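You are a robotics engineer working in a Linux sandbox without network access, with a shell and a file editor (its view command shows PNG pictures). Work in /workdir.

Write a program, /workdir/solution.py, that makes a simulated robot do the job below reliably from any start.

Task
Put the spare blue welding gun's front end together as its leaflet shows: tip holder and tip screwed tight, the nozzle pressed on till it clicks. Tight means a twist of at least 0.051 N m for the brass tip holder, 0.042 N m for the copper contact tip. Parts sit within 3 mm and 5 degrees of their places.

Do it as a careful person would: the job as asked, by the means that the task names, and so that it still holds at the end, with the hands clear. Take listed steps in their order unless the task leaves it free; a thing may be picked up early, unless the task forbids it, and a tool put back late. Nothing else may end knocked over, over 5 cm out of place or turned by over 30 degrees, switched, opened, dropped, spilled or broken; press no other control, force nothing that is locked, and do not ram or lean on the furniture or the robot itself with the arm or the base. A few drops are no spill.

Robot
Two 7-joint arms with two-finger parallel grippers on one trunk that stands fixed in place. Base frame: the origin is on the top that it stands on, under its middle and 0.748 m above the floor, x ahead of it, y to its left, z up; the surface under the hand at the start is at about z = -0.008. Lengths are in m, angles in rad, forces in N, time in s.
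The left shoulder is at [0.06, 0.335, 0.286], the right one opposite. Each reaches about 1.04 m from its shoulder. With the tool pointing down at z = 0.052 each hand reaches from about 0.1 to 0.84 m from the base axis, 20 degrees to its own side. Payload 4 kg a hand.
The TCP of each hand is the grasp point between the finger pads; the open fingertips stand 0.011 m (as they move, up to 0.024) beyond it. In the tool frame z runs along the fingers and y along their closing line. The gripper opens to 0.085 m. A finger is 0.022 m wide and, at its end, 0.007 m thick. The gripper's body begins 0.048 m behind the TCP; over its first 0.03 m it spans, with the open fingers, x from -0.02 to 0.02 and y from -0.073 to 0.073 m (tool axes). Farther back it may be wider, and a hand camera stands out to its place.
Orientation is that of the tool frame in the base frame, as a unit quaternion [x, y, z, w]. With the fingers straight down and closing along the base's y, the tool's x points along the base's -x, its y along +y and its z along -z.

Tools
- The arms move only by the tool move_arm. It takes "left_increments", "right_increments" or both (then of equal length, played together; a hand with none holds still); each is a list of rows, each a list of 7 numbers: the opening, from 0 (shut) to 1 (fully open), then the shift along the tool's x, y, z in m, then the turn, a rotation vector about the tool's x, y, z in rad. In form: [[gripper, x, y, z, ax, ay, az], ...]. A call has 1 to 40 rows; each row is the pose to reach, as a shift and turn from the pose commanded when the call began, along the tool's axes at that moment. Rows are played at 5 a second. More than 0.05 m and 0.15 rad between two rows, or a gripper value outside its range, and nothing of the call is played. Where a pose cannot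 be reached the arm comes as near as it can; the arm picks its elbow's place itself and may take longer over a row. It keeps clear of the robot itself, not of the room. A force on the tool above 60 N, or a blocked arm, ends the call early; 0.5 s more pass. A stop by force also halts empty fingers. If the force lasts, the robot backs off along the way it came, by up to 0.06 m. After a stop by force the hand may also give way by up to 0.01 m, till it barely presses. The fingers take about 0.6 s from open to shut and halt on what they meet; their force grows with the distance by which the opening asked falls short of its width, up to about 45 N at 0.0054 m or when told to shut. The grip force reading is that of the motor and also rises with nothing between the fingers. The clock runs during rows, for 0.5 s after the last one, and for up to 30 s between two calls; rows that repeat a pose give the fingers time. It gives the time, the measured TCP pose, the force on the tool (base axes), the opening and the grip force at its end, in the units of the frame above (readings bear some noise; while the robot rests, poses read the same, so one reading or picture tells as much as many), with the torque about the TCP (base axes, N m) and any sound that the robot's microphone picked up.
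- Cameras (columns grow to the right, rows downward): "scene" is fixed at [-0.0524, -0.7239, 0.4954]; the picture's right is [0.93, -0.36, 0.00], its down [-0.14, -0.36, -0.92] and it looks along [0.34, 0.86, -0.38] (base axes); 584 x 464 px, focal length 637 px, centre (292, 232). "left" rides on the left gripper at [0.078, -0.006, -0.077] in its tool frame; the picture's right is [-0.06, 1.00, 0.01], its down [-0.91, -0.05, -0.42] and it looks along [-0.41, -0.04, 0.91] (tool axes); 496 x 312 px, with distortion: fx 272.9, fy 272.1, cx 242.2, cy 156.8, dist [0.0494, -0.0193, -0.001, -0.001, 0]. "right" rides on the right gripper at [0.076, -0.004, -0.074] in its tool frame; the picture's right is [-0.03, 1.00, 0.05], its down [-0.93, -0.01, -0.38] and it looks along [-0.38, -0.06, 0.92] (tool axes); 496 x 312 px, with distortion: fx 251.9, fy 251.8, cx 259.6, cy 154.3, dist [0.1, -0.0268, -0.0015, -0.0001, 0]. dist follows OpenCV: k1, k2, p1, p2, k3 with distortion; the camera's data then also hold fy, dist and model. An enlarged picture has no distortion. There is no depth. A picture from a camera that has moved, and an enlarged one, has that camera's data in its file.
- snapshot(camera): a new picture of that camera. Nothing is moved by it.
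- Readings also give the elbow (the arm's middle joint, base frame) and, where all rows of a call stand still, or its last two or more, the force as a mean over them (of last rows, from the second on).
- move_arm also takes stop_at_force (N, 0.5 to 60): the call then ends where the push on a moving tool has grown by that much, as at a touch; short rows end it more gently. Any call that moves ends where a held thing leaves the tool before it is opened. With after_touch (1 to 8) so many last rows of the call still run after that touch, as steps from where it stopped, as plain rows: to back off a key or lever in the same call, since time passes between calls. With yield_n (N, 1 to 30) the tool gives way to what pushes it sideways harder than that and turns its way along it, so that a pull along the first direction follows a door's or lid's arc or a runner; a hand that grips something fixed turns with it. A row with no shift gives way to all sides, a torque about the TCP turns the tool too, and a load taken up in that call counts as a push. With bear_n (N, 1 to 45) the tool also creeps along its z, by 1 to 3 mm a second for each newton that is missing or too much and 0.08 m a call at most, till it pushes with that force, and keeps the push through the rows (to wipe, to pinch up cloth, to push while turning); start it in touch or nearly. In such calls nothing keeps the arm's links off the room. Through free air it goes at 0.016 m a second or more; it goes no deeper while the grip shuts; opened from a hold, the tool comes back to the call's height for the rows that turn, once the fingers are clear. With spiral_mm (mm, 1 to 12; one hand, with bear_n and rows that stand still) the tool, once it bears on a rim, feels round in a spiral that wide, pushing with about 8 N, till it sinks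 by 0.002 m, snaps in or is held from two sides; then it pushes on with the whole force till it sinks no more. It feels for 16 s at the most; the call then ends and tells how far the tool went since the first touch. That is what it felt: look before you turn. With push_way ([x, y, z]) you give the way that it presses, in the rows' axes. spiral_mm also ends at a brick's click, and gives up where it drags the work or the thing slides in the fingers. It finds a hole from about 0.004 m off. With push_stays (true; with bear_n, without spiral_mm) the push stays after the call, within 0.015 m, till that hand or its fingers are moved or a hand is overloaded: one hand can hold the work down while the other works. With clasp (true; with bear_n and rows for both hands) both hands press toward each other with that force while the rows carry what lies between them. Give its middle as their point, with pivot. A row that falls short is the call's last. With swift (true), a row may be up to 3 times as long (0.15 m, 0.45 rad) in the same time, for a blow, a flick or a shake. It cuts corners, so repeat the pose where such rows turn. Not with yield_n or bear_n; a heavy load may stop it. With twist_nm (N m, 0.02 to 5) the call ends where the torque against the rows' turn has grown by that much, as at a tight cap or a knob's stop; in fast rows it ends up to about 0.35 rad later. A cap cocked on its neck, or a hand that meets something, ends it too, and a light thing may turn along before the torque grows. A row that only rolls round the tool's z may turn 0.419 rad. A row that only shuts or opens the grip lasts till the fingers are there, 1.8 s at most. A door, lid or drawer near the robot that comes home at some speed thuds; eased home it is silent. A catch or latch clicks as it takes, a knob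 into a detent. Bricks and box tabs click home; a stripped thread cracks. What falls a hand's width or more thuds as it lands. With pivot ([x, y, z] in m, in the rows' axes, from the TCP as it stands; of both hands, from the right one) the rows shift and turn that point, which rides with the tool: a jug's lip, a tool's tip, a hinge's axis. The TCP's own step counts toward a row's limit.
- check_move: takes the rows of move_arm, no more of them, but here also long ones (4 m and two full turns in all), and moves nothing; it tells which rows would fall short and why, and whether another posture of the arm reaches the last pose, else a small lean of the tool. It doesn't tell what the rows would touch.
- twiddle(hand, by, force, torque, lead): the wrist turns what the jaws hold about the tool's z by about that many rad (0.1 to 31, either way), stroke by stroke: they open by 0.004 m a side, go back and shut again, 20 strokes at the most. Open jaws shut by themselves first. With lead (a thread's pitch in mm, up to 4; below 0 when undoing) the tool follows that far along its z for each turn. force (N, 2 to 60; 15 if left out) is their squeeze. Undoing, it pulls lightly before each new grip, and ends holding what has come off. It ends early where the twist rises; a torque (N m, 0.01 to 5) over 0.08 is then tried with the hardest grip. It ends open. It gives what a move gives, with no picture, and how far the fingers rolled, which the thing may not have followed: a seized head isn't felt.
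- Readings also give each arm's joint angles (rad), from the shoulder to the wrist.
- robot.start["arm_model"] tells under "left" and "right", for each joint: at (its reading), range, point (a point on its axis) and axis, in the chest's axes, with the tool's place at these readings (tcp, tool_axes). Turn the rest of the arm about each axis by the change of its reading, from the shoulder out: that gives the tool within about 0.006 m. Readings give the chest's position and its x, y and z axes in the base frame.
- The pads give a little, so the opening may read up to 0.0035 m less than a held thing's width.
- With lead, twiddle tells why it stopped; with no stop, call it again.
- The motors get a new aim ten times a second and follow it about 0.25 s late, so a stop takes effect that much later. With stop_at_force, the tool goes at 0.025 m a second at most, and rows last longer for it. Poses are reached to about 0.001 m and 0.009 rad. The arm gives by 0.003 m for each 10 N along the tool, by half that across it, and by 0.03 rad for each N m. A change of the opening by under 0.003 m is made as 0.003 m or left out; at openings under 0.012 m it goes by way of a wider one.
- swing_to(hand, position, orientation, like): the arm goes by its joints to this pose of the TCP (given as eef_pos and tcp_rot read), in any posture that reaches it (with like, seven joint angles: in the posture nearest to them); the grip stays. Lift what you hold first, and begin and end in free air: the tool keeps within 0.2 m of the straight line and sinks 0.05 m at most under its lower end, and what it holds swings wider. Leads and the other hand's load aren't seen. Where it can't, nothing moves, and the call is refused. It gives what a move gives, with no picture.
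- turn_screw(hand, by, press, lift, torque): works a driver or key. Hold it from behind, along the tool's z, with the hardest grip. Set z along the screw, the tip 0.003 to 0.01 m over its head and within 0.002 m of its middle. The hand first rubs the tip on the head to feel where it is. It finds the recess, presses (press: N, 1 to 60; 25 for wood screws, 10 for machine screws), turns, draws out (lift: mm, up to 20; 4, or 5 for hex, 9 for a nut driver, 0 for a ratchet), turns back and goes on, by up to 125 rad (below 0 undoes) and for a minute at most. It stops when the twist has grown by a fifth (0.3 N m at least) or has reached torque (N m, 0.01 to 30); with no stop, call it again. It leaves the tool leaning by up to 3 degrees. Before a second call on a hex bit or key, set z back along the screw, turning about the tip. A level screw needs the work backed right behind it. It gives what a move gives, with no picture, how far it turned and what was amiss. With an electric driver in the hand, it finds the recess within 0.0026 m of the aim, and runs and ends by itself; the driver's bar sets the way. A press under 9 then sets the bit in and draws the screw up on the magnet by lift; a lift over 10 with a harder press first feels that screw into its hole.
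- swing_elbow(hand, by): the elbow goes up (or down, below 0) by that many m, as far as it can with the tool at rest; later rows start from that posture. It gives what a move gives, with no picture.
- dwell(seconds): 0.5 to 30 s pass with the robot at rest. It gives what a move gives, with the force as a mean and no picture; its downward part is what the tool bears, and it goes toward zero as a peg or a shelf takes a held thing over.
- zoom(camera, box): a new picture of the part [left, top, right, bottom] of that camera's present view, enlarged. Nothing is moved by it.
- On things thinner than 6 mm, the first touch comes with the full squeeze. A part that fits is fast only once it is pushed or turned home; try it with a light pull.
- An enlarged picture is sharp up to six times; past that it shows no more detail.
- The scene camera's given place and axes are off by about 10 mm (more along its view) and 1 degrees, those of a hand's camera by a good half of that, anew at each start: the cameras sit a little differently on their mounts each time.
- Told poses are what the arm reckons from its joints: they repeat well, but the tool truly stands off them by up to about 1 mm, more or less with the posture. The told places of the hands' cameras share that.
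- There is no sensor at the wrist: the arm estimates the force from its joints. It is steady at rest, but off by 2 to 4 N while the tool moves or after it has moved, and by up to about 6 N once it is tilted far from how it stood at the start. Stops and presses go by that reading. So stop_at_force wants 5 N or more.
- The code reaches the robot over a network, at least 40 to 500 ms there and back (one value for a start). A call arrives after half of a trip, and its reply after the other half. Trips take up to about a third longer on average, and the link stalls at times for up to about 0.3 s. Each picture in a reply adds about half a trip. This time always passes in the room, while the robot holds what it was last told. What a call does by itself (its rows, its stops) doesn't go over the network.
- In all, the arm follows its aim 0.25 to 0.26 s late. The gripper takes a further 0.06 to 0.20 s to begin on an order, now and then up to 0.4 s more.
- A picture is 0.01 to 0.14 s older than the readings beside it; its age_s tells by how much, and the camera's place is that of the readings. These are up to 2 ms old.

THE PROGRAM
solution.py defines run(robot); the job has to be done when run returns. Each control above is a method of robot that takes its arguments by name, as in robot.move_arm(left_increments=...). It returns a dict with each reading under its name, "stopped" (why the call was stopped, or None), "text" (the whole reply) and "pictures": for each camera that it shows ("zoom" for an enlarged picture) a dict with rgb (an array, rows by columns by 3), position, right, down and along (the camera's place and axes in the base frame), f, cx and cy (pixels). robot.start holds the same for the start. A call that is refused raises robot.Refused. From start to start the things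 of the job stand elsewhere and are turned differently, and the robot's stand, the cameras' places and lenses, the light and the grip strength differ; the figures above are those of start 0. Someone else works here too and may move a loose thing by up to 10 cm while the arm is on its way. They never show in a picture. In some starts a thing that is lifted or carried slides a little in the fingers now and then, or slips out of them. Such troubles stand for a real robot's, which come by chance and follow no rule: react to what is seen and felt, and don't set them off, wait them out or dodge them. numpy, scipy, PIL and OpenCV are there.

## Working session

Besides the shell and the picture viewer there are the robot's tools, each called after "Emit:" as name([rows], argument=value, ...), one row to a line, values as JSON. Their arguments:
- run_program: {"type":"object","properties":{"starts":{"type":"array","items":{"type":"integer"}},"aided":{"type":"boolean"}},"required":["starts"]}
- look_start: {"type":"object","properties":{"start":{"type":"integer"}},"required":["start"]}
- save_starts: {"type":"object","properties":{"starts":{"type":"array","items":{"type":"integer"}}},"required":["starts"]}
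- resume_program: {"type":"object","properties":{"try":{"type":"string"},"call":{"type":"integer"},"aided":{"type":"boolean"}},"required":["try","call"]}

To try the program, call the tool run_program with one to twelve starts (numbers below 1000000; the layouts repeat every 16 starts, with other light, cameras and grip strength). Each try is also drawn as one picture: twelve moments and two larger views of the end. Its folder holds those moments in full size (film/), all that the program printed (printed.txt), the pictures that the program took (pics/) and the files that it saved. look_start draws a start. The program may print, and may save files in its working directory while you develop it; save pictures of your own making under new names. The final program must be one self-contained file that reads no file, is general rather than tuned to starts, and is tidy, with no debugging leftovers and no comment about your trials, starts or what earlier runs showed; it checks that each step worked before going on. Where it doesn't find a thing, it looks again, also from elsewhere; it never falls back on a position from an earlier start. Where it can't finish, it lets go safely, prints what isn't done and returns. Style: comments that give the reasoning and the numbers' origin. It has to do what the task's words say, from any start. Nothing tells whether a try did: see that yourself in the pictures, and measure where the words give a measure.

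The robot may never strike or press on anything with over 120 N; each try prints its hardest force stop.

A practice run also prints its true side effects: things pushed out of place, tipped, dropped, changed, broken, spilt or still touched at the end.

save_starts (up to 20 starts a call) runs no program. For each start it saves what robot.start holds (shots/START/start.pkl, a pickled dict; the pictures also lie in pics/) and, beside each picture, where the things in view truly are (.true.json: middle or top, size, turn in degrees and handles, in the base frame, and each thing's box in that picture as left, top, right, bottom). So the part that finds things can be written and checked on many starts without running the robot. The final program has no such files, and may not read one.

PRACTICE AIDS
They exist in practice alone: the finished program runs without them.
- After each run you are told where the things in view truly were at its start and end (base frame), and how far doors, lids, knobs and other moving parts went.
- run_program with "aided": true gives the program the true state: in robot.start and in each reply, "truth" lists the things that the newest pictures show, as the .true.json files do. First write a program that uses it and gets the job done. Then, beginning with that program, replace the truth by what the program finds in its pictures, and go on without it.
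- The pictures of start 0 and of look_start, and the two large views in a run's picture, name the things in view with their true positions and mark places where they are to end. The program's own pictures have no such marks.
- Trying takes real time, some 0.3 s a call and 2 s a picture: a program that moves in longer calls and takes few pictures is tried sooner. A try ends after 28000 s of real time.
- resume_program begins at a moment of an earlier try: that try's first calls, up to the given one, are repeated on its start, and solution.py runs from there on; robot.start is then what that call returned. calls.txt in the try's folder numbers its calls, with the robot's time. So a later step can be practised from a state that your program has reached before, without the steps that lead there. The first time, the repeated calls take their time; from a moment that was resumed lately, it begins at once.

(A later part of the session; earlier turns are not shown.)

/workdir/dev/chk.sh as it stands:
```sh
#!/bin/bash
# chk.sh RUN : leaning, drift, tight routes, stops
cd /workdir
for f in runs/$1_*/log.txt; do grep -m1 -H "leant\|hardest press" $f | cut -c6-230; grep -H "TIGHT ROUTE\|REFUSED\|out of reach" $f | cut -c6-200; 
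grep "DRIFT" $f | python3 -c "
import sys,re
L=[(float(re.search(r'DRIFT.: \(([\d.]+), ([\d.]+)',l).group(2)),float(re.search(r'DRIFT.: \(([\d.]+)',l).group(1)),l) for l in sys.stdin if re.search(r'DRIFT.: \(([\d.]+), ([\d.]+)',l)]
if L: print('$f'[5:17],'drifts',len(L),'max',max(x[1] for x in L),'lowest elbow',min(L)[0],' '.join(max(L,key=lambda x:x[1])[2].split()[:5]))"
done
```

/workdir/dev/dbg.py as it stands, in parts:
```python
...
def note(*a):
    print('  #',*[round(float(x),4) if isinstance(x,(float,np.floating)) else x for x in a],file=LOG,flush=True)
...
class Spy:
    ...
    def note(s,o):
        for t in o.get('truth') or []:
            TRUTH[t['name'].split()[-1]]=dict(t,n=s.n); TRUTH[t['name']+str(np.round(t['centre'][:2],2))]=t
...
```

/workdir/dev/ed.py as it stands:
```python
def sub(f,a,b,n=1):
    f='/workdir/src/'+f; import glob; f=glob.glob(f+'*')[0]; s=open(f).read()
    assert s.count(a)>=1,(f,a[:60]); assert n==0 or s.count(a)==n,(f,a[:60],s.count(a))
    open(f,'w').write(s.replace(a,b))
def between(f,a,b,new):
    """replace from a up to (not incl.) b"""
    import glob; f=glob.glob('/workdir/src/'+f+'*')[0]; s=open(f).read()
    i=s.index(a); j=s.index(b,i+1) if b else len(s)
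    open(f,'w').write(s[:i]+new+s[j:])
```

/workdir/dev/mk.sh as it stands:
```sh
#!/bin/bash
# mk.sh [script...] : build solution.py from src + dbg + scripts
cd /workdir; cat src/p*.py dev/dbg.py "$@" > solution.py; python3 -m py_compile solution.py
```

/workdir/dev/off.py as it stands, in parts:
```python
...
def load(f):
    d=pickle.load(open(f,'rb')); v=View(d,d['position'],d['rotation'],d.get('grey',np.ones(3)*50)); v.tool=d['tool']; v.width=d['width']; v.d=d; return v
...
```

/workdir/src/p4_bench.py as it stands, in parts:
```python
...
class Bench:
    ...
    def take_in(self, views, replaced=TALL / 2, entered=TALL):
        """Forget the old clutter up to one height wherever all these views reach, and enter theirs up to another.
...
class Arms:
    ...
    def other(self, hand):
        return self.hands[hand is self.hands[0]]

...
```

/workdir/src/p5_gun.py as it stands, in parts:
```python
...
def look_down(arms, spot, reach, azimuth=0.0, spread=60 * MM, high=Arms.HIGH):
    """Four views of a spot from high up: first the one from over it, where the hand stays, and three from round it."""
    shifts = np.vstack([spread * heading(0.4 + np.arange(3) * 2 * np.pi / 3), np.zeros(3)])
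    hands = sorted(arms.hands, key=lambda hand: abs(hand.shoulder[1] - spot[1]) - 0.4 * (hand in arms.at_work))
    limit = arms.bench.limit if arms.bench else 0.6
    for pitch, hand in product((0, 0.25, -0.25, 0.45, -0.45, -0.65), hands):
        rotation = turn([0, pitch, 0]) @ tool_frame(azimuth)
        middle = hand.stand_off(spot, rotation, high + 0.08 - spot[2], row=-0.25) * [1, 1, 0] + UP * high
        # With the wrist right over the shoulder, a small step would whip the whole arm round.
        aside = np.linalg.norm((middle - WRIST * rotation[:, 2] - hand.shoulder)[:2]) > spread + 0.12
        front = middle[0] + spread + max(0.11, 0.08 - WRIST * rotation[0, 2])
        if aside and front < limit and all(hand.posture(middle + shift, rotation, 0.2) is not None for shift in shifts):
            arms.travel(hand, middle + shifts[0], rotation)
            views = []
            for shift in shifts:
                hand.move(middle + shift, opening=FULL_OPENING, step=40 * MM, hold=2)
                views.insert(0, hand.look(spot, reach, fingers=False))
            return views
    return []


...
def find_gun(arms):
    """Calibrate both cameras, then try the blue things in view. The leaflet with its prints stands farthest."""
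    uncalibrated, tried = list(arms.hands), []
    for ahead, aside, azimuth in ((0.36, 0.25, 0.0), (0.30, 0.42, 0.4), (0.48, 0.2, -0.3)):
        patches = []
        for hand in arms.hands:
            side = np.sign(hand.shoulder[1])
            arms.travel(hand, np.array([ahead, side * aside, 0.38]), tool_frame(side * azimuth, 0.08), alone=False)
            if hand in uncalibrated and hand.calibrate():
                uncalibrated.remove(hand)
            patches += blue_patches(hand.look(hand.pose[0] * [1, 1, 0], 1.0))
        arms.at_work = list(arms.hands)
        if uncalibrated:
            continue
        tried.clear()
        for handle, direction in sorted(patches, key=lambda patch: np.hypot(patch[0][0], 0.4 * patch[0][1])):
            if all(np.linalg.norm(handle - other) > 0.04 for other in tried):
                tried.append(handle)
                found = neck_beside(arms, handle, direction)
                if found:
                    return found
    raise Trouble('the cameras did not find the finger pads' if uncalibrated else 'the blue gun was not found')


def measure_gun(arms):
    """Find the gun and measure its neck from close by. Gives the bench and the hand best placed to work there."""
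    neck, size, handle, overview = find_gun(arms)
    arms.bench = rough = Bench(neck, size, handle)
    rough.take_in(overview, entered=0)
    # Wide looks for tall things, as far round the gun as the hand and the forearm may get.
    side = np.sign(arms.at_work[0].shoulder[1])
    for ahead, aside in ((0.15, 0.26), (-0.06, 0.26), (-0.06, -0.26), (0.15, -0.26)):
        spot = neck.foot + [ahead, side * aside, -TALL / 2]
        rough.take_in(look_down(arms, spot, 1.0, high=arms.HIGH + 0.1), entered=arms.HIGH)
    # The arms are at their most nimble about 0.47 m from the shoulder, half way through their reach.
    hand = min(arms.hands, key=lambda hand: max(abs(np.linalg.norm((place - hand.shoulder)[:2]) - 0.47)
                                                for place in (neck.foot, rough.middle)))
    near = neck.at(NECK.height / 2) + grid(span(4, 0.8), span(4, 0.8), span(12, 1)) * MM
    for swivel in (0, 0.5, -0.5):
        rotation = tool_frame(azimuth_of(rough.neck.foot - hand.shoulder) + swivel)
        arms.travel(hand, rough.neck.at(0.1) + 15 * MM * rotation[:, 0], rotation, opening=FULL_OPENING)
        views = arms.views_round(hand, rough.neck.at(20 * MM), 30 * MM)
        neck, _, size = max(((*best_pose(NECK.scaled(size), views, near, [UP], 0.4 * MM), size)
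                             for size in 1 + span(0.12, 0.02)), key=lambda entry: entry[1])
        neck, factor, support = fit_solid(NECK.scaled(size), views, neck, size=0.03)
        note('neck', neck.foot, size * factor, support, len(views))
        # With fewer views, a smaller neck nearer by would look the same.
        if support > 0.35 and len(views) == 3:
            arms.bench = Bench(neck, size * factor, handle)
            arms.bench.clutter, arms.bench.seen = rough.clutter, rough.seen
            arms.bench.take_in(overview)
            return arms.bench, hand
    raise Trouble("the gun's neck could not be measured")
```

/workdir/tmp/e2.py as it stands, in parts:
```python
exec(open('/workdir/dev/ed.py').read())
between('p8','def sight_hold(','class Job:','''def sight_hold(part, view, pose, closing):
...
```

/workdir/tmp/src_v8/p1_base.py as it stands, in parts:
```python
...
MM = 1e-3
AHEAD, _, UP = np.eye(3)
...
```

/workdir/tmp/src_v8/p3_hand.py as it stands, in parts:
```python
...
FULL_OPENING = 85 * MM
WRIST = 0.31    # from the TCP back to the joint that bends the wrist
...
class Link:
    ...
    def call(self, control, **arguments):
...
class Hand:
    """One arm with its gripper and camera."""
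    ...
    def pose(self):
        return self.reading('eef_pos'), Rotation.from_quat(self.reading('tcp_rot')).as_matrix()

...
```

```bash
cd /workdir && cat > tmp/e3.py <<'EOF'
exec(open('/workdir/dev/ed.py').read())
sub('p5','''    rough.take_in(overview, entered=0)
''','')
sub('p5','''entered=arms.HIGH)
''','''entered=arms.HIGH)
    rough.take_in(overview)
''')
sub('p5','''            arms.bench.take_in(overview)
''','')
sub('p5','''    uncalibrated, tried = list(arms.hands), []
''','''    uncalibrated = list(arms.hands)
''')
sub('p5','''        tried.clear()
''','''        tried = []
''')
EOF
python3 tmp/e3.py && dev/mk.sh
```

```text
(no output)
```

Emit:
run_program(starts=[128,130,137,138,140,142,143,144,146,149,151,155], aided=true)

```text
start 128: the program ran to its end; ended at 935 s after 448 calls; force stops 0; side effects: none; picture: runs/042_start128/film.png
truly, at the start (base frame, m): black heat shield middle [0.387, -0.038, 0.013], turned 73.0 degrees; red insulator middle [0.224, -0.095, -0.002], turned 117.0 degrees; nozzle spring middle [0.193, -0.014, -0.001], turned 146.0 degrees; white gas diffuser middle [0.432, -0.125, 0.002], turned -10.0 degrees; brass tip holder middle [0.303, -0.12, 0.014], turned 37.0 degrees; copper contact tip middle [0.327, -0.152, 0.014], turned -84.0 degrees; gas nozzle middle [0.372, -0.098, 0.046], turned 149.0 degrees; welding gun leaflet middle [0.586, 0.111, 0.135], turned -83.0 degrees; long steel rib middle [0.341, -0.329, 0.024], turned -84.0 degrees; long steel rib middle [0.305, -0.333, 0.024], turned -84.0 degrees; long steel rib middle [0.376, -0.326, 0.024], turned -84.0 degrees; long steel rib middle [0.269, -0.337, 0.024], turned -84.0 degrees; gun parts board middle [0.323,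 -0.103, 0.007], turned -84.0 degrees; black leg insert middle [0.472, -0.185, 0.002], turned -117.0 degrees; long rib comb middle [0.323, -0.331, 0.005], turned -84.0 degrees; black leg insert middle [0.511, -0.267, 0.002], turned -54.0 degrees
truly, at the end (base frame, m): black heat shield middle [0.279, 0.034, 0.112], turned -46.0 degrees; red insulator middle [0.279, 0.034, 0.125], turned 62.0 degrees; white gas diffuser middle [0.279, 0.034, 0.159], turned -34.0 degrees; brass tip holder middle [0.279, 0.034, 0.159], turned -136.0 degrees; copper contact tip middle [0.279, 0.034, 0.181], turned -10.0 degrees; gas nozzle middle [0.279, 0.033, 0.159], turned 144.0 degrees; rusty dumbbell disc middle [0.219, 0.597, 0.008], turned -129.0 degrees; slotted steel plate middle [0.348, -0.622, -0.005], turned -82.0 degrees; dumbbell grip middle [0.269, 0.43, 0.048], turned -44.0 degrees; dumbbell leaflet middle [0.528, 0.611, 0.135], turned -84.0 degrees
heat shield: in place
insulator: in place
spring: in place
tip holder: in place
diffuser: in place
contact tip: in place
nozzle: in place
cpu 71 pics 130

start 130: the program ran to its end; ended at 871 s after 418 calls; force stops 0; side effects: none; picture: runs/042_start130/film.png
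truly, at the start (base frame, m): black heat shield middle [0.417, -0.163, 0.007], turned 166.0 degrees; red insulator middle [0.337, 0.017, 0.006], turned -5.0 degrees; nozzle spring middle [0.34, -0.189, 0.007], turned 25.0 degrees; white gas diffuser middle [0.209, -0.182, 0.01], turned 33.0 degrees; brass tip holder middle [0.316, -0.123, 0.028], turned -4.0 degrees; copper contact tip middle [0.319, -0.154, 0.022], turned -85.0 degrees; gas nozzle middle [0.364, -0.101, 0.054], turned -5.0 degrees; long steel rib middle [0.38, -0.342, 0.03], turned -90.0 degrees; black leg insert middle [0.48, -0.445, 0.01], turned -92.0 degrees; black leg insert middle [0.446, -0.365, 0.01], turned -85.0 degrees; long steel rib middle [0.346, -0.342, 0.03], turned -90.0 degrees; black leg insert middle [0.467, -0.291, 0.01], turned -72.0 degrees; long steel rib middle [0.312, -0.341, 0.03], turned -90.0 degrees; welding table leaflet middle [0.644, -0.596, 0.122], turned -92.0 degrees; long steel rib middle [0.279, -0.341, 0.03], turned -90.0 degrees; long rib comb middle [0.329, -0.341, 0.012], turned -90.0 degrees
truly, at the end (base frame, m): black heat shield middle [0.279, 0.028, 0.121], turned 99.0 degrees; red insulator middle [0.279, 0.028, 0.134], turned -39.0 degrees; nozzle spring middle [0.279, 0.028, 0.146], turned -52.0 degrees; white gas diffuser middle [0.279, 0.028, 0.168], turned -175.0 degrees; brass tip holder middle [0.279, 0.028, 0.168], turned -7.0 degrees; copper contact tip middle [0.279, 0.028, 0.19], turned 48.0 degrees; gas nozzle middle [0.279, 0.027, 0.168], turned -5.0 degrees; rusty dumbbell disc middle [0.22, 0.617, 0.016], turned -61.0 degrees; dumbbell grip middle [0.312, 0.477, 0.054], turned -138.0 degrees; slotted steel plate middle [0.312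, -0.638, 0.003], turned -82.0 degrees
heat shield: in place
insulator: in place
spring: in place
tip holder: in place
diffuser: in place
contact tip: in place
nozzle: in place
cpu 102 pics 125

start 137: the program ran to its end; ended at 998 s after 444 calls; force stops 0; side effects: none; picture: runs/042_start137/film.png
truly, at the start (base frame, m): black heat shield middle [0.153, -0.12, 0.003], turned 21.0 degrees; red insulator middle [0.399, -0.075, 0.002], turned 58.0 degrees; nozzle spring middle [0.262, -0.085, 0.016], turned -86.0 degrees; white gas diffuser middle [0.398, -0.179, 0.005], turned 161.0 degrees; brass tip holder middle [0.279, -0.147, 0.023], turned 51.0 degrees; copper contact tip middle [0.267, -0.183, 0.018], turned -101.0 degrees; gas nozzle middle [0.325, -0.144, 0.049], turned -74.0 degrees; welding gun leaflet middle [0.573, -0.071, 0.125], turned -90.0 degrees; long steel rib middle [0.318, -0.396, 0.024], turned -94.0 degrees; long steel rib middle [0.287, -0.394, 0.024], turned -94.0 degrees; long steel rib middle [0.255, -0.391, 0.024], turned -94.0 degrees; long steel rib middle [0.224, -0.389, 0.024], turned -94.0 degrees; black leg insert middle [0.423, -0.266, 0.005], turned -76.0 degrees; long rib comb middle [0.271, -0.392, 0.007], turned -94.0 degrees; black leg insert middle [0.45, -0.341, 0.005], turned -86.0 degrees; black leg insert middle [0.389, -0.458, 0.005], turned -45.0 degrees
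truly, at the end (base frame, m): black heat shield middle [0.264, -0.012, 0.115], turned 58.0 degrees; red insulator middle [0.264, -0.012, 0.128], turned 41.0 degrees; white gas diffuser middle [0.264, -0.012, 0.161], turned 146.0 degrees; copper contact tip middle [0.264, -0.012, 0.183], turned 84.0 degrees; gas nozzle middle [0.265, -0.012, 0.161], turned -73.0 degrees; slotted steel plate middle [0.299, -0.679, -0.001], turned -78.0 degrees
heat shield: the fingers did not close on it
heat shield: in place
insulator: in place
spring: in place
tip holder: in place
diffuser: in place
contact tip: in place
nozzle: in place
cpu 85 pics 140

start 138: the program ran to its end; ended at 964 s after 471 calls; force stops 0; side effects: none; picture: runs/042_start138/film.png
truly, at the start (base frame, m): black heat shield middle [0.185, 0.16, 0.001], turned -29.0 degrees; red insulator middle [0.309, 0.272, 0.0], turned -8.0 degrees; nozzle spring middle [0.181, 0.213, 0.001], turned -107.0 degrees; white gas diffuser middle [0.297, 0.318, 0.004], turned -83.0 degrees; brass tip holder middle [0.285, 0.139, 0.021], turned 139.0 degrees; copper contact tip middle [0.294, 0.114, 0.016], turned -87.0 degrees; gas nozzle middle [0.323, 0.147, 0.045], turned -29.0 degrees; long steel rib middle [0.342, -0.057, 0.026], turned -84.0 degrees; long steel rib middle [0.308, -0.061, 0.026], turned -84.0 degrees; black leg insert middle [0.408, 0.057, 0.005], turned -84.0 degrees; black leg insert middle [0.412, -0.023, 0.005], turned -73.0 degrees; long steel rib middle [0.273, -0.065, 0.026], turned -84.0 degrees; long steel rib middle [0.238, -0.069, 0.026], turned -84.0 degrees; long rib comb middle [0.29, -0.063, 0.007], turned -84.0 degrees; black leg insert middle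 [0.476, -0.079, 0.005], turned -105.0 degrees; gun parts board middle [0.291, 0.16, 0.009], turned -87.0 degrees
truly, at the end (base frame, m): black heat shield middle [0.244, 0.306, 0.108], turned -33.0 degrees; red insulator middle [0.244, 0.306, 0.12], turned -24.0 degrees; nozzle spring middle [0.244, 0.306, 0.132], turned -123.0 degrees; white gas diffuser middle [0.244, 0.306, 0.152], turned -144.0 degrees; brass tip holder middle [0.244, 0.306, 0.152], turned -144.0 degrees; copper contact tip middle [0.244, 0.306, 0.173], turned -11.0 degrees; gas nozzle middle [0.244, 0.307, 0.152], turned -12.0 degrees; dumbbell grip middle [0.252, 0.723, 0.05], turned -90.0 degrees; hand guard middle [0.285, 0.634, 0.001], turned -131.0 degrees; timing sprocket middle [0.081, 0.687, 0.007], turned -60.0 degrees; hand guard middle [0.261, 0.534, 0.001], turned -44.0 degrees
heat shield: in place
insulator: in place
spring: in place
tip holder: in place
diffuser: in place
contact tip: in place
nozzle: in place
cpu 96 pics 136

start 140: the program ran to its end; ended at 1065 s after 425 calls; force stops 0; side effects: none; picture: runs/042_start140/film.png
truly, at the start (base frame, m): black heat shield middle [0.409, -0.015, 0.007], turned -97.0 degrees; red insulator middle [0.18, -0.109, 0.021], turned -131.0 degrees; nozzle spring middle [0.329, -0.098, 0.007], turned 138.0 degrees; white gas diffuser middle [0.279, 0.012, 0.026], turned -3.0 degrees; brass tip holder middle [0.244, -0.057, 0.03], turned -108.0 degrees; copper contact tip middle [0.237, -0.095, 0.024], turned -98.0 degrees; gas nozzle middle [0.279, -0.066, 0.058], turned -158.0 degrees; welding gun leaflet middle [0.602, 0.11, 0.127], turned -86.0 degrees; long steel rib middle [0.332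, -0.299, 0.032], turned -91.0 degrees; black leg insert middle [0.398, -0.156, 0.01], turned -50.0 degrees; long steel rib middle [0.296, -0.299, 0.032], turned -91.0 degrees; long steel rib middle [0.259, -0.298, 0.032], turned -91.0 degrees; long steel rib middle [0.223, -0.297, 0.032], turned -91.0 degrees; black leg insert middle [0.408, -0.267, 0.01], turned -91.0 degrees; hand guard middle [0.359, 0.315, 0.006], turned -106.0 degrees; gun parts board middle [0.244, -0.042, 0.016], turned -98.0 degrees
truly, at the end (base frame, m): black heat shield middle [0.28, 0.063, 0.131], turned -83.0 degrees; nozzle spring middle [0.279, 0.064, 0.159], turned -158.0 degrees; white gas diffuser middle [0.28, 0.064, 0.182], turned 131.0 degrees; brass tip holder middle [0.28, 0.064, 0.182], turned -108.0 degrees; copper contact tip middle [0.28, 0.064, 0.206], turned 109.0 degrees; gas nozzle middle [0.28, 0.064, 0.182], turned -148.0 degrees; dumbbell grip middle [0.321, 0.493, 0.053], turned -101.0 degrees; slotted steel plate middle [0.307, -0.584, 0.003], turned -91.0 degrees; timing sprocket middle [0.204, 0.51, 0.011], turned -67.0 degrees
heat shield: in place
insulator: in place
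spring: in place
tip holder: in place
diffuser: in place
contact tip: in place
nozzle: in place
cpu 96 pics 129

start 142: the program ran to its end; ended at 863 s after 429 calls; force stops 0; side effects: none; picture: runs/042_start142/film.png
truly, at the start (base frame, m): black heat shield middle [0.372, -0.076, 0.002], turned -137.0 degrees; red insulator middle [0.13, -0.138, 0.001], turned -96.0 degrees; nozzle spring middle [0.352, 0.072, 0.001], turned 93.0 degrees; white gas diffuser middle [0.161, 0.037, 0.004], turned -89.0 degrees; brass tip holder middle [0.239, -0.023, 0.022], turned 179.0 degrees; copper contact tip middle [0.255, -0.071, 0.017], turned -91.0 degrees; gas nozzle middle [0.305, -0.023, 0.048], turned 114.0 degrees; black leg insert middle [0.355, -0.147, 0.004], turned -78.0 degrees; welding gun leaflet middle [0.534, 0.058, 0.135], turned -87.0 degrees; long steel rib middle [0.287, -0.255, 0.027], turned -91.0 degrees; black leg insert middle [0.409, -0.208, 0.004], turned -63.0 degrees; long steel rib middle [0.25, -0.254, 0.027], turned -91.0 degrees; long steel rib middle [0.214, -0.254, 0.027], turned -91.0 degrees; gun parts board middle [0.256, -0.022, 0.009], turned -91.0 degrees; black leg insert middle [0.362, -0.294, 0.004], turned -91.0 degrees; long steel rib middle [0.177, -0.253, 0.027], turned -91.0 degrees
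truly, at the end (base frame, m): black heat shield middle [0.233, 0.115, 0.114], turned -157.0 degrees; nozzle spring middle [0.233, 0.115, 0.14], turned 106.0 degrees; white gas diffuser middle [0.233, 0.115, 0.161], turned -11.0 degrees; brass tip holder middle [0.233, 0.114, 0.161], turned -14.0 degrees; copper contact tip middle [0.233, 0.114, 0.183], turned -25.0 degrees; gas nozzle middle [0.233, 0.115, 0.161], turned 149.0 degrees; dumbbell grip middle [0.281, 0.543, 0.046], turned -139.0 degrees; slotted steel plate middle [0.263, -0.54, -0.003], turned -91.0 degrees
heat shield: in place
insulator: in place
spring: in place
tip holder: in place
diffuser: in place
contact tip: in place
nozzle: in place
cpu 85 pics 136

start 143: the program ran to its end; ended at 976 s after 422 calls; force stops 0; side effects: none; picture: runs/042_start143/film.png
truly, at the start (base frame, m): black heat shield middle [0.143, -0.15, 0.006], turned 160.0 degrees; red insulator middle [0.376, -0.225, 0.005], turned -111.0 degrees; nozzle spring middle [0.351, -0.078, 0.006], turned 177.0 degrees; white gas diffuser middle [0.13, -0.198, 0.009], turned 11.0 degrees; brass tip holder middle [0.269, -0.186, 0.028], turned -110.0 degrees; copper contact tip middle [0.264, -0.222, 0.022], turned -95.0 degrees; gas nozzle middle [0.321, -0.175, 0.056], turned 171.0 degrees; welding gun leaflet middle [0.544, -0.02, 0.123], turned -92.0 degrees; long steel rib middle [0.28, -0.404, 0.029], turned -95.0 degrees; long steel rib middle [0.246, -0.401, 0.029], turned -95.0 degrees; long steel rib middle [0.212, -0.398, 0.029], turned -95.0 degrees; black leg insert middle [0.376, -0.356, 0.008], turned -74.0 degrees; long steel rib middle [0.178, -0.395, 0.029], turned -95.0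 degrees; black leg insert middle [0.435, -0.31, 0.008], turned -62.0 degrees; long rib comb middle [0.229, -0.4, 0.011], turned -95.0 degrees; black leg insert middle [0.407, -0.472, 0.008], turned -122.0 degrees
truly, at the end (base frame, m): black heat shield middle [0.254, -0.037, 0.127], turned 163.0 degrees; white gas diffuser middle [0.254, -0.037, 0.176], turned -98.0 degrees; copper contact tip middle [0.254, -0.037, 0.2], turned 166.0 degrees; gas nozzle middle [0.254, -0.038, 0.177], turned 165.0 degrees; slotted steel plate middle [0.219, -0.691, 0.002], turned -82.0 degrees; welding table leaflet middle [0.523, -0.707, 0.123], turned -101.0 degrees
heat shield: in place
insulator: in place
spring: in place
tip holder: in place
diffuser: in place
contact tip: in place
nozzle: in place
cpu 73 pics 126

start 144: the program ran to its end; ended at 951 s after 460 calls; force stops 0; side effects: none; picture: runs/042_start144/film.png
truly, at the start (base frame, m): black heat shield middle [0.387, -0.037, 0.013], turned 73.0 degrees; red insulator middle [0.224, -0.095, -0.002], turned 117.0 degrees; nozzle spring middle [0.193, -0.014, -0.001], turned 146.0 degrees; white gas diffuser middle [0.433, -0.125, 0.002], turned -10.0 degrees; brass tip holder middle [0.303, -0.12, 0.014], turned 37.0 degrees; copper contact tip middle [0.327, -0.152, 0.014], turned -84.0 degrees; gas nozzle middle [0.372, -0.098, 0.046], turned 149.0 degrees; welding gun leaflet middle [0.586, 0.111, 0.135], turned -83.0 degrees; long steel rib middle [0.376, -0.325, 0.024], turned -84.0 degrees; black leg insert middle [0.472, -0.185, 0.002], turned -117.0 degrees; long steel rib middle [0.341, -0.329, 0.024], turned -84.0 degrees; long steel rib middle [0.305, -0.333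, 0.024], turned -84.0 degrees; black leg insert middle [0.511, -0.266, 0.002], turned -54.0 degrees; gun parts board middle [0.323, -0.103, 0.007], turned -84.0 degrees; black leg insert middle [0.461, -0.343, 0.002], turned -83.0 degrees; long steel rib middle [0.269, -0.337, 0.024], turned -84.0 degrees
truly, at the end (base frame, m): black heat shield middle [0.279, 0.034, 0.112], turned 140.0 degrees; red insulator middle [0.279, 0.034, 0.125], turned 66.0 degrees; white gas diffuser middle [0.279, 0.034, 0.159], turned 106.0 degrees; brass tip holder middle [0.279, 0.034, 0.159], turned -136.0 degrees; copper contact tip middle [0.279, 0.034, 0.181], turned -20.0 degrees; gas nozzle middle [0.278, 0.034, 0.159], turned 158.0 degrees; rusty dumbbell disc middle [0.219, 0.597, 0.008], turned -129.0 degrees; slotted steel plate middle [0.349, -0.621, -0.005], turned -82.0 degrees; dumbbell grip middle [0.269, 0.43, 0.048], turned -44.0 degrees; dumbbell leaflet middle [0.527, 0.611, 0.135], turned -84.0 degrees
heat shield: in place
insulator: in place
spring: in place
tip holder: in place
diffuser: the fingers did not close on it
diffuser: in place
contact tip: in place
nozzle: in place
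cpu 85 pics 135

start 146: the program ran to its end; ended at 939 s after 457 calls; force stops 0; side effects: none; picture: runs/042_start146/film.png
truly, at the start (base frame, m): black heat shield middle [0.417, -0.163, 0.007], turned 166.0 degrees; red insulator middle [0.337, 0.017, 0.006], turned -5.0 degrees; nozzle spring middle [0.34, -0.189, 0.007], turned 25.0 degrees; white gas diffuser middle [0.209, -0.182, 0.01], turned 33.0 degrees; brass tip holder middle [0.316, -0.123, 0.028], turned -4.0 degrees; copper contact tip middle [0.319, -0.154, 0.022], turned -85.0 degrees; gas nozzle middle [0.364, -0.101, 0.054], turned -5.0 degrees; long steel rib middle [0.346, -0.342, 0.03], turned -90.0 degrees; long steel rib middle [0.38, -0.342, 0.03], turned -90.0 degrees; long steel rib middle [0.312, -0.341, 0.03], turned -90.0 degrees; long steel rib middle [0.279, -0.341, 0.03], turned -90.0 degrees; welding gun leaflet middle [0.558, 0.124, 0.122], turned -84.0 degrees; long rib comb middle [0.329, -0.341, 0.012], turned -90.0 degrees; black leg insert middle [0.467, -0.291, 0.01], turned -72.0 degrees; black leg insert middle [0.446, -0.365, 0.01], turned -85.0 degrees; black leg insert middle [0.463, -0.214, 0.01], turned -97.0 degrees
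truly, at the end (base frame, m): black heat shield middle [0.279, 0.028, 0.121], turned 111.0 degrees; red insulator middle [0.279, 0.028, 0.134], turned -42.0 degrees; nozzle spring middle [0.279, 0.028, 0.146], turned 176.0 degrees; white gas diffuser middle [0.279, 0.028, 0.168], turned 38.0 degrees; brass tip holder middle [0.279, 0.028, 0.168], turned -34.0 degrees; copper contact tip middle [0.279, 0.028, 0.19], turned 50.0 degrees; gas nozzle middle [0.279, 0.027, 0.168], turned -9.0 degrees; dumbbell grip middle [0.312, 0.477, 0.054], turned -138.0 degrees; slotted steel plate middle [0.312, -0.638, 0.003], turned -82.0 degrees
heat shield: in place
insulator: in place
spring: in place
tip holder: in place
diffuser: in place
contact tip: in place
nozzle: in place
cpu 106 pics 142

start 149: the program ran to its end; ended at 1050 s after 458 calls; force stops 0; side effects: none; picture: runs/042_start149/film.png
truly, at the start (base frame, m): black heat shield middle [0.256, 0.236, -0.001], turned -76.0 degrees; nozzle spring middle [0.107, 0.036, -0.002], turned -113.0 degrees; white gas diffuser middle [0.345, 0.042, 0.002], turned 35.0 degrees; brass tip holder middle [0.235, 0.125, 0.013], turned 33.0 degrees; copper contact tip middle [0.235, 0.051, 0.014], turned -89.0 degrees; gas nozzle middle [0.285, 0.103, 0.047], turned 9.0 degrees; black leg insert middle [0.411, 0.012, 0.001], turned -33.0 degrees; long steel rib middle [0.288, -0.127, 0.022], turned -86.0 degrees; black leg insert middle [0.42, -0.078, 0.001], turned -71.0 degrees; welding gun leaflet middle [0.446, 0.313, 0.124], turned -96.0 degrees; long steel rib middle [0.254, -0.129, 0.022], turned -86.0 degrees; long steel rib middle [0.219, -0.132, 0.022], turned -86.0 degrees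; black leg insert middle [0.427, -0.149, 0.001], turned -67.0 degrees; dumbbell grip middle [0.209, 0.682, 0.044], turned -64.0 degrees; hand guard middle [0.249, 0.449, -0.003], turned -105.0 degrees; gun parts board middle [0.234, 0.102, 0.007], turned -89.0 degrees
truly, at the end (base frame, m): black heat shield middle [0.204, 0.234, 0.115], turned -141.0 degrees; white gas diffuser middle [0.204, 0.234, 0.163], turned 4.0 degrees; brass tip holder middle [0.204, 0.234, 0.163], turned -104.0 degrees; copper contact tip middle [0.204, 0.234, 0.186], turned 75.0 degrees; gas nozzle middle [0.204, 0.235, 0.164], turned 20.0 degrees; dumbbell grip middle [0.209, 0.682, 0.044], turned -64.0 degrees; dumbbell leaflet middle [0.463, 0.794, 0.124], turned -73.0 degrees; hand guard middle [0.223, 0.566, -0.003], turned -65.0 degrees
heat shield: in place
insulator: in place
spring: in place
tip holder: in place
diffuser: in place
contact tip: in place
nozzle: in place
cpu 132 pics 136

start 151: the program ran to its end; ended at 890 s after 411 calls; force stops 0; side effects: none; picture: runs/042_start151/film.png
truly, at the start (base frame, m): black heat shield middle [0.233, -0.057, 0.017], turned 34.0 degrees; red insulator middle [0.219, 0.016, 0.001], turned 158.0 degrees; nozzle spring middle [0.339, -0.035, 0.016], turned 120.0 degrees; white gas diffuser middle [0.281, 0.008, 0.004], turned 178.0 degrees; brass tip holder middle [0.267, -0.088, 0.024], turned 111.0 degrees; copper contact tip middle [0.264, -0.14, 0.018], turned -94.0 degrees; gas nozzle middle [0.32, -0.091, 0.052], turned 118.0 degrees; welding gun leaflet middle [0.546, 0.053, 0.135], turned -86.0 degrees; black leg insert middle [0.387, -0.217, 0.005], turned -120.0 degrees;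 hand guard middle [0.351, 0.312, 0.001], turned -105.0 degrees; black leg insert middle [0.364, -0.293, 0.005], turned -94.0 degrees; long steel rib middle [0.286, -0.321, 0.027], turned -94.0 degrees; long steel rib middle [0.25, -0.319, 0.027], turned -94.0 degrees; gun parts board middle [0.267, -0.088, 0.01], turned -94.0 degrees; black leg insert middle [0.359, -0.364, 0.005], turned -94.0 degrees; long steel rib middle [0.213, -0.317, 0.027], turned -94.0 degrees
truly, at the end (base frame, m): black heat shield middle [0.252, 0.045, 0.122], turned 54.0 degrees; nozzle spring middle [0.252, 0.046, 0.149], turned 21.0 degrees; white gas diffuser middle [0.252, 0.045, 0.172], turned 148.0 degrees; copper contact tip middle [0.251, 0.045, 0.196], turned 38.0 degrees; gas nozzle middle [0.252, 0.045, 0.172], turned 117.0 degrees; slotted steel plate middle [0.225, -0.635, -0.002], turned -96.0 degrees; dumbbell grip middle [0.341, 0.452, 0.051], turned -76.0 degrees; welding table leaflet middle [0.522, -0.62, 0.135], turned -93.0 degrees
heat shield: in place
insulator: in place
spring: in place
tip holder: in place
diffuser: in place
contact tip: in place
nozzle: in place
cpu 98 pics 125

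start 155: the program ran to its end; ended at 1160 s after 557 calls; force stops 0; side effects: none; picture: runs/042_start155/film.png
truly, at the start (base frame, m): black heat shield middle [0.233, -0.01, -0.002], turned -10.0 degrees; red insulator middle [0.249, 0.036, 0.0], turned -91.0 degrees; nozzle spring middle [0.377, -0.189, -0.002], turned -6.0 degrees; white gas diffuser middle [0.197, -0.174, 0.001], turned -104.0 degrees; brass tip holder middle [0.333, -0.114, 0.013], turned -127.0 degrees; copper contact tip middle [0.318, -0.134, 0.014], turned -94.0 degrees; gas nozzle middle [0.372, -0.085, 0.047], turned -128.0 degrees; long steel rib middle [0.339, -0.316, 0.022], turned -94.0 degrees; long steel rib middle [0.304, -0.313, 0.022], turned -94.0 degrees; welding gun leaflet middle [0.576, 0.017, 0.116], turned -97.0 degrees; long steel rib middle [0.269, -0.311, 0.022], turned -94.0 degrees; black leg insert middle [0.418, -0.286, 0.0], turned -94.0 degrees; long steel rib middle [0.233, -0.309, 0.022], turned -94.0 degrees; black leg insert middle [0.423, -0.215, 0.0], turned -94.0 degrees; black leg insert middle [0.423, -0.367, 0.0], turned -93.0 degrees; long rib comb middle [0.286, -0.312, 0.003], turned -94.0 degrees
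truly, at the end (base frame, m): black heat shield middle [0.304, 0.052, 0.117], turned -117.0 degrees; red insulator middle [0.304, 0.051, 0.13], turned -38.0 degrees; nozzle spring middle [0.304, 0.052, 0.144], turned 66.0 degrees; white gas diffuser middle [0.305, 0.052, 0.166], turned -149.0 degrees; brass tip holder middle [0.304, 0.052, 0.166], turned 107.0 degrees; copper contact tip middle [0.304, 0.052, 0.189], turned 135.0 degrees; gas nozzle middle [0.305, 0.053, 0.167], turned -113.0 degrees; slotted steel plate middle [0.253, -0.601, -0.006], turned -99.0 degrees
heat shield: in place
insulator: in place
spring: in place
tip holder: it slipped out of the fingers
tip holder: in place
diffuser: in place
contact tip: in place
nozzle: in place
cpu 155 pics 171
```

```bash
cd /workdir; cp -r src tmp/src_v9; dev/chk.sh 042 | grep -v "TIGHT ROUTE -0.1 " | cut -c1-150; for s in 137 144; do grep -B9 "TROUBLE" runs/042_start$s/log.txt | grep "fitted\|move_" | cut -c1-140; grep -A200 "TROUBLE" runs/042_start$s/log.txt | grep -m3 "confirm heat shield\|confirm diffuser" | cut -c1-150; done; grep -h "twidd" runs/042_*/log.txt | sed -E 's/.* w [0-9.]+ //' | cut -c1-60 | sort | uniq -c; grep -h "lowered" runs/042_*/log.txt | awk '{for(i=1;i<=NF;i++) if($i=="short" && ($(i+1)>2 || $(i+1)<-2)) print}'
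```

```text
042_start128 drifts 5 max 0.3 lowest elbow 0.552 391 765.1 twidd l screw<drive_home
042_start130 drifts 8 max 0.31 lowest elbow 0.55 362 736.0 twidd l screw<drive_home
042_start137 drifts 9 max 0.24 lowest elbow 0.59 388 823.8 twidd l screw<drive_home
042_start138/log.txt:  # TIGHT ROUTE -0.4866 0.45 0.7614 1 -0.4866
042_start138/log.txt:127 192.7 move_ r look_down<scan  [86.1, 251.0, 360.0] F [0.5, 0.7, -0.8] w 85.2  {'right hand out of reach, approached as far as
042_start138/log.txt:  # TIGHT ROUTE -6.5919 0.45 -3.6916 -2.9003 1
042_start138/log.txt:  # TIGHT ROUTE -1.0549 0.1701 1.0 -1.0549 1
042_start140 drifts 5 max 0.24 lowest elbow 0.573 279 584.0 twidd r screw<drive_home
042_start142 drifts 2 max 0.07 lowest elbow 0.6439 284 467.6 twidd r screw<drive_home
042_start143 drifts 9 max 0.25 lowest elbow 0.581 365 830.8 twidd l screw<drive_home
042_start144 drifts 5 max 0.3 lowest elbow 0.5541 403 781.4 twidd l screw<drive_home
042_start146 drifts 9 max 0.31 lowest elbow 0.5468 402 801.1 twidd l screw<drive_home
042_start149/log.txt:  # TIGHT ROUTE -1.4969 0.3083 -1.5763 1 1
042_start149/log.txt:  # TIGHT ROUTE -0.2433 0.4463 -0.2433 1 1
042_start149 drifts 10 max 0.14 lowest elbow 0.5491 170 301.5 move_ r views_round<measure_part
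042_start151 drifts 9 max 0.3 lowest elbow 0.568 354 744.7 twidd l screw<drive_home
042_start155 drifts 17 max 0.3 lowest elbow 0.531 404 733.1 twidd l screw<drive_home
  # fitted gap [ 0.3 -0.4 -0.5] tilt 0
132 218.5 move_ l pick_up<fit  [156.5, -129.7, 72.6] F [0.1, 0.9, -0.1] w 34.5  
133 221.7 move_ l pick_up<fit {'stop_at_force': 10.0} [154.5, -123.1, 23.0] F [0.3, 0.2, 0.3] w 34.5  
134 224.0 move_ l pick_up<fit  [154.5, -123.1, 23.1] F [-0.1, 0.1, 0.0] w 22.3  
135 226.0 move_ l pick_up<fit  [154.6, -123.1, 23.0] F [0.0, 0.0, 0.1] w 34.5  
136 227.3 move_ l pick_up<fit  [156.8, -129.6, 73.5] F [0.9, -0.9, 1.5] w 34.5  
  # confirm heat shield 0 0.7241 1.0 0.6848 [ 0.105  -0.1549  0.0031] [0. 0. 1.] gap [1.  0.1 0.1] tilt 0
  # fitted gap [-0.5 -0.7  1. ] tilt 0
309 575.8 move_ l pick_up<fit  [433.5, -131.5, 73.2] F [-1.0, 1.0, 0.7] w 27.2  
310 579.0 move_ l pick_up<fit {'stop_at_force': 10.0} [433.6, -131.7, 19.0] F [-0.9, 1.3, 0.8] w 27.2  
311 581.1 move_ l pick_up<fit  [433.6, -131.6, 18.9] F [-0.9, 1.3, 0.8] w 15.2  
312 582.9 move_ l pick_up<fit  [433.6, -131.6, 18.9] F [-0.9, 1.2, 0.9] w 27.2  
313 584.3 move_ l pick_up<fit  [433.3, -131.9, 72.8] F [-0.5, 0.7, 0.5] w 27.2  
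  # confirm diffuser 0 0.6267 1.0 0.6496 [ 0.4706 -0.0592  0.003 ] [0. 0. 1.] gap [-0.4 -0.2  1. ] tilt 0
      2  {'fingers rolled': 15.533, 'strokes': 6}
      1  {'fingers rolled': 15.708, 'strokes': 6, 'DRIFT': (0.06, 0.
      1  {'fingers rolled': 15.708, 'strokes': 6, 'DRIFT': (0.07, 0.
      2  {'fingers rolled': 15.882, 'strokes': 6, 'DRIFT': (0.07, 0.
      2  {'fingers rolled': 16.057, 'strokes': 6, 'DRIFT': (0.11, 0.
      2  {'fingers rolled': 16.232, 'strokes': 6, 'DRIFT': (0.18, 0.
      1  {'fingers rolled': 16.406, 'strokes': 6, 'DRIFT': (0.23, 0.
      3  {'fingers rolled': 16.406, 'strokes': 6, 'DRIFT': (0.24, 0.
      1  {'fingers rolled': 16.406, 'strokes': 6, 'DRIFT': (0.25, 0.
      1  {'fingers rolled': 16.581, 'strokes': 6, 'DRIFT': (0.29, 0.
      6  {'fingers rolled': 16.581, 'strokes': 6, 'DRIFT': (0.3, 0.5
      2  {'fingers rolled': 16.581, 'strokes': 6, 'DRIFT': (0.31, 0.
     24 the twist at the wrist rose to the torque asked for {'finger
  # lowered contact tip short 2.043 gap [ 0.7 -0.8  2. ] tilt 0
  # lowered nozzle short 5.4665 gap [ 0.7 -0.8  1.7] tilt 1
  # lowered nozzle short 5.5214 gap [-0.  -0.5  0.7] tilt 1
  # lowered nozzle short 4.3996 gap [ 1.2 -1.2  0.2] tilt 1
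  # lowered nozzle short 7.7342 gap [-0.3 -0.4  0.3] tilt 0
  # lowered nozzle short 7.7399 gap [0.  0.6 2.7] tilt 0
  # lowered spring short 13.8867 gap [ 0.2  0.6 -0.5] tilt 16
  # lowered nozzle short 11.838 gap [0.4 0.2 4.4] tilt 0
  # lowered nozzle short 5.2063 gap [-0.1 -0.6  0.8] tilt 0
  # lowered nozzle short 6.4421 gap [0.3 0.6 1.2] tilt 0
```

View /workdir/runs/042_start155/film.png

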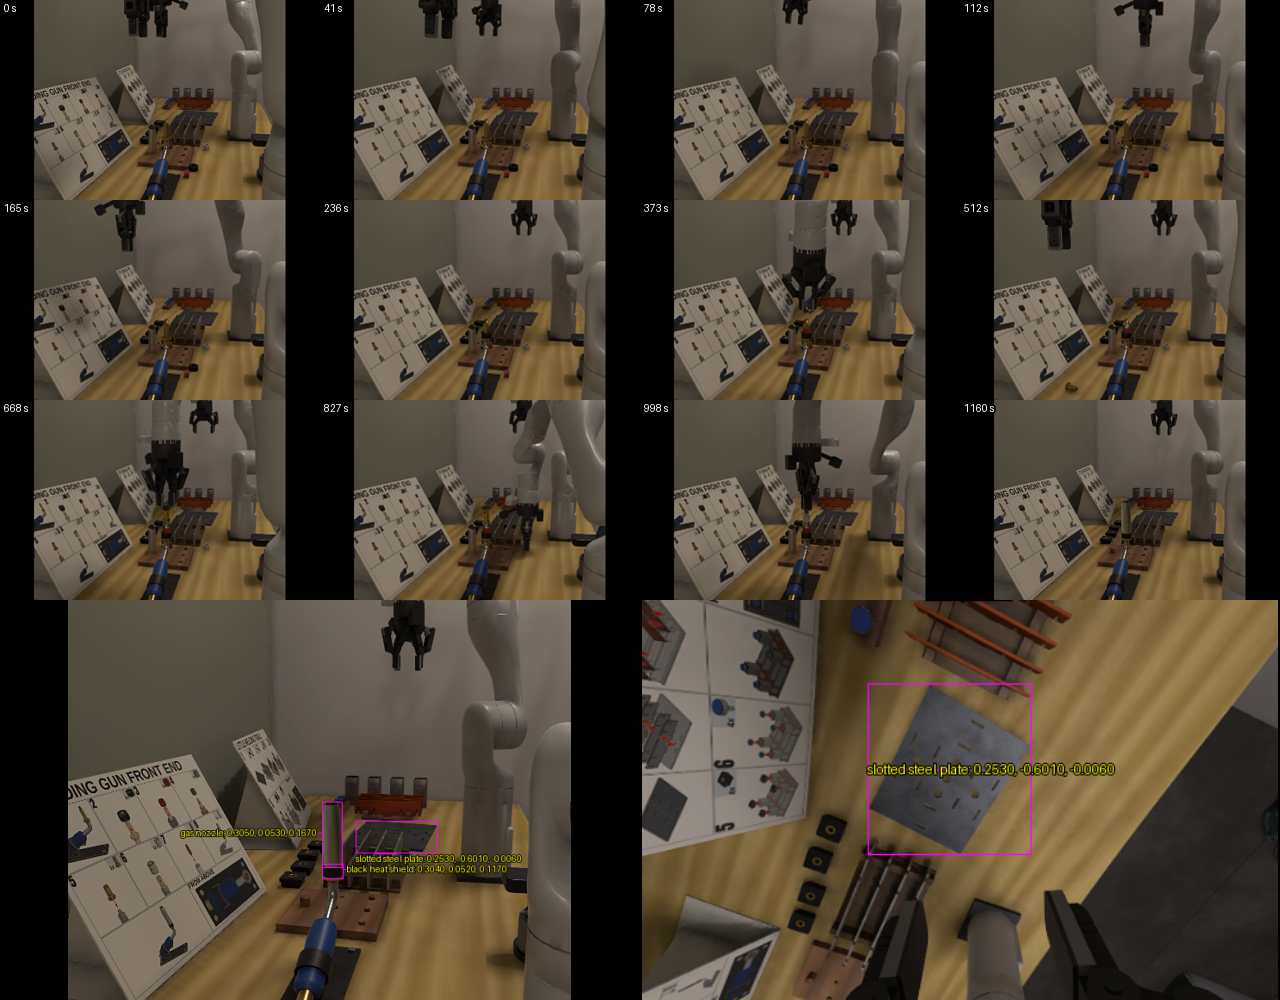

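```bash
cd /workdir && cat > tmp/e4.py <<'EOF'
exec(open('/workdir/dev/ed.py').read())
sub('p5','''        # With the wrist right over the shoulder, a small step would whip the whole arm round.
        aside = np.linalg.norm((middle - WRIST * rotation[:, 2] - hand.shoulder)[:2]) > spread + 0.12
''','''        wrist = middle - WRIST * rotation[:, 2]
        # With the wrist right over the shoulder, a small step would whip the whole arm round.
        aside = np.linalg.norm((wrist - hand.shoulder)[:2]) > spread + 0.12
        aside &= all(np.linalg.norm((end - arms.other(hand).shoulder)[:2]) > spread + 0.15 for end in (middle, wrist))
''')
EOF
python3 tmp/e4.py; cat > tmp/drop.py <<'EOF'

# dev only: let go of some parts once while they are carried
import random
DROP={'tip holder','contact tip','nozzle'}; _cl=Hand.check_load; RNG=[None]
def _cl2(self):
    if RNG[0] is None: RNG[0]=random.Random(int(self.link.robot.start['pictures']['scene']['rgb'].sum()))
    who=[]; fr=sys._getframe(1)
    while fr: who.append(fr.f_code.co_name); fr=fr.f_back
    if self.load and self.load[0].name in DROP and self.width>self.opening+1.2*MM and ('views_round' in who or RNG[0].random()<0.35):
        DROP.discard(self.load[0].name); note('DROPPED',self.load[0].name,self.pose[0])
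        g=self.opening/FULL_OPENING
        self.link.call('move_arm',**{f'{self.name}_increments':[[g+.2,0,0,0,0,0,0]]*6})
        if self.load[0].clicks and self.pose[0][2]<.14:
            self.link.call('move_arm',**{f'{self.name}_increments':[[g+.2,*(UP@self.aim[1]*.02*k),0,0,0] for k in (1,2,2,2)]}); self.aim=self.pose
        self.link.call('move_arm',**{f'{self.name}_increments':[[g,0,0,0,0,0,0]]*6})
    _cl(self)
Hand.check_load=_cl2
EOF
dev/mk.sh tmp/drop.py
```

```text
(no output)
```

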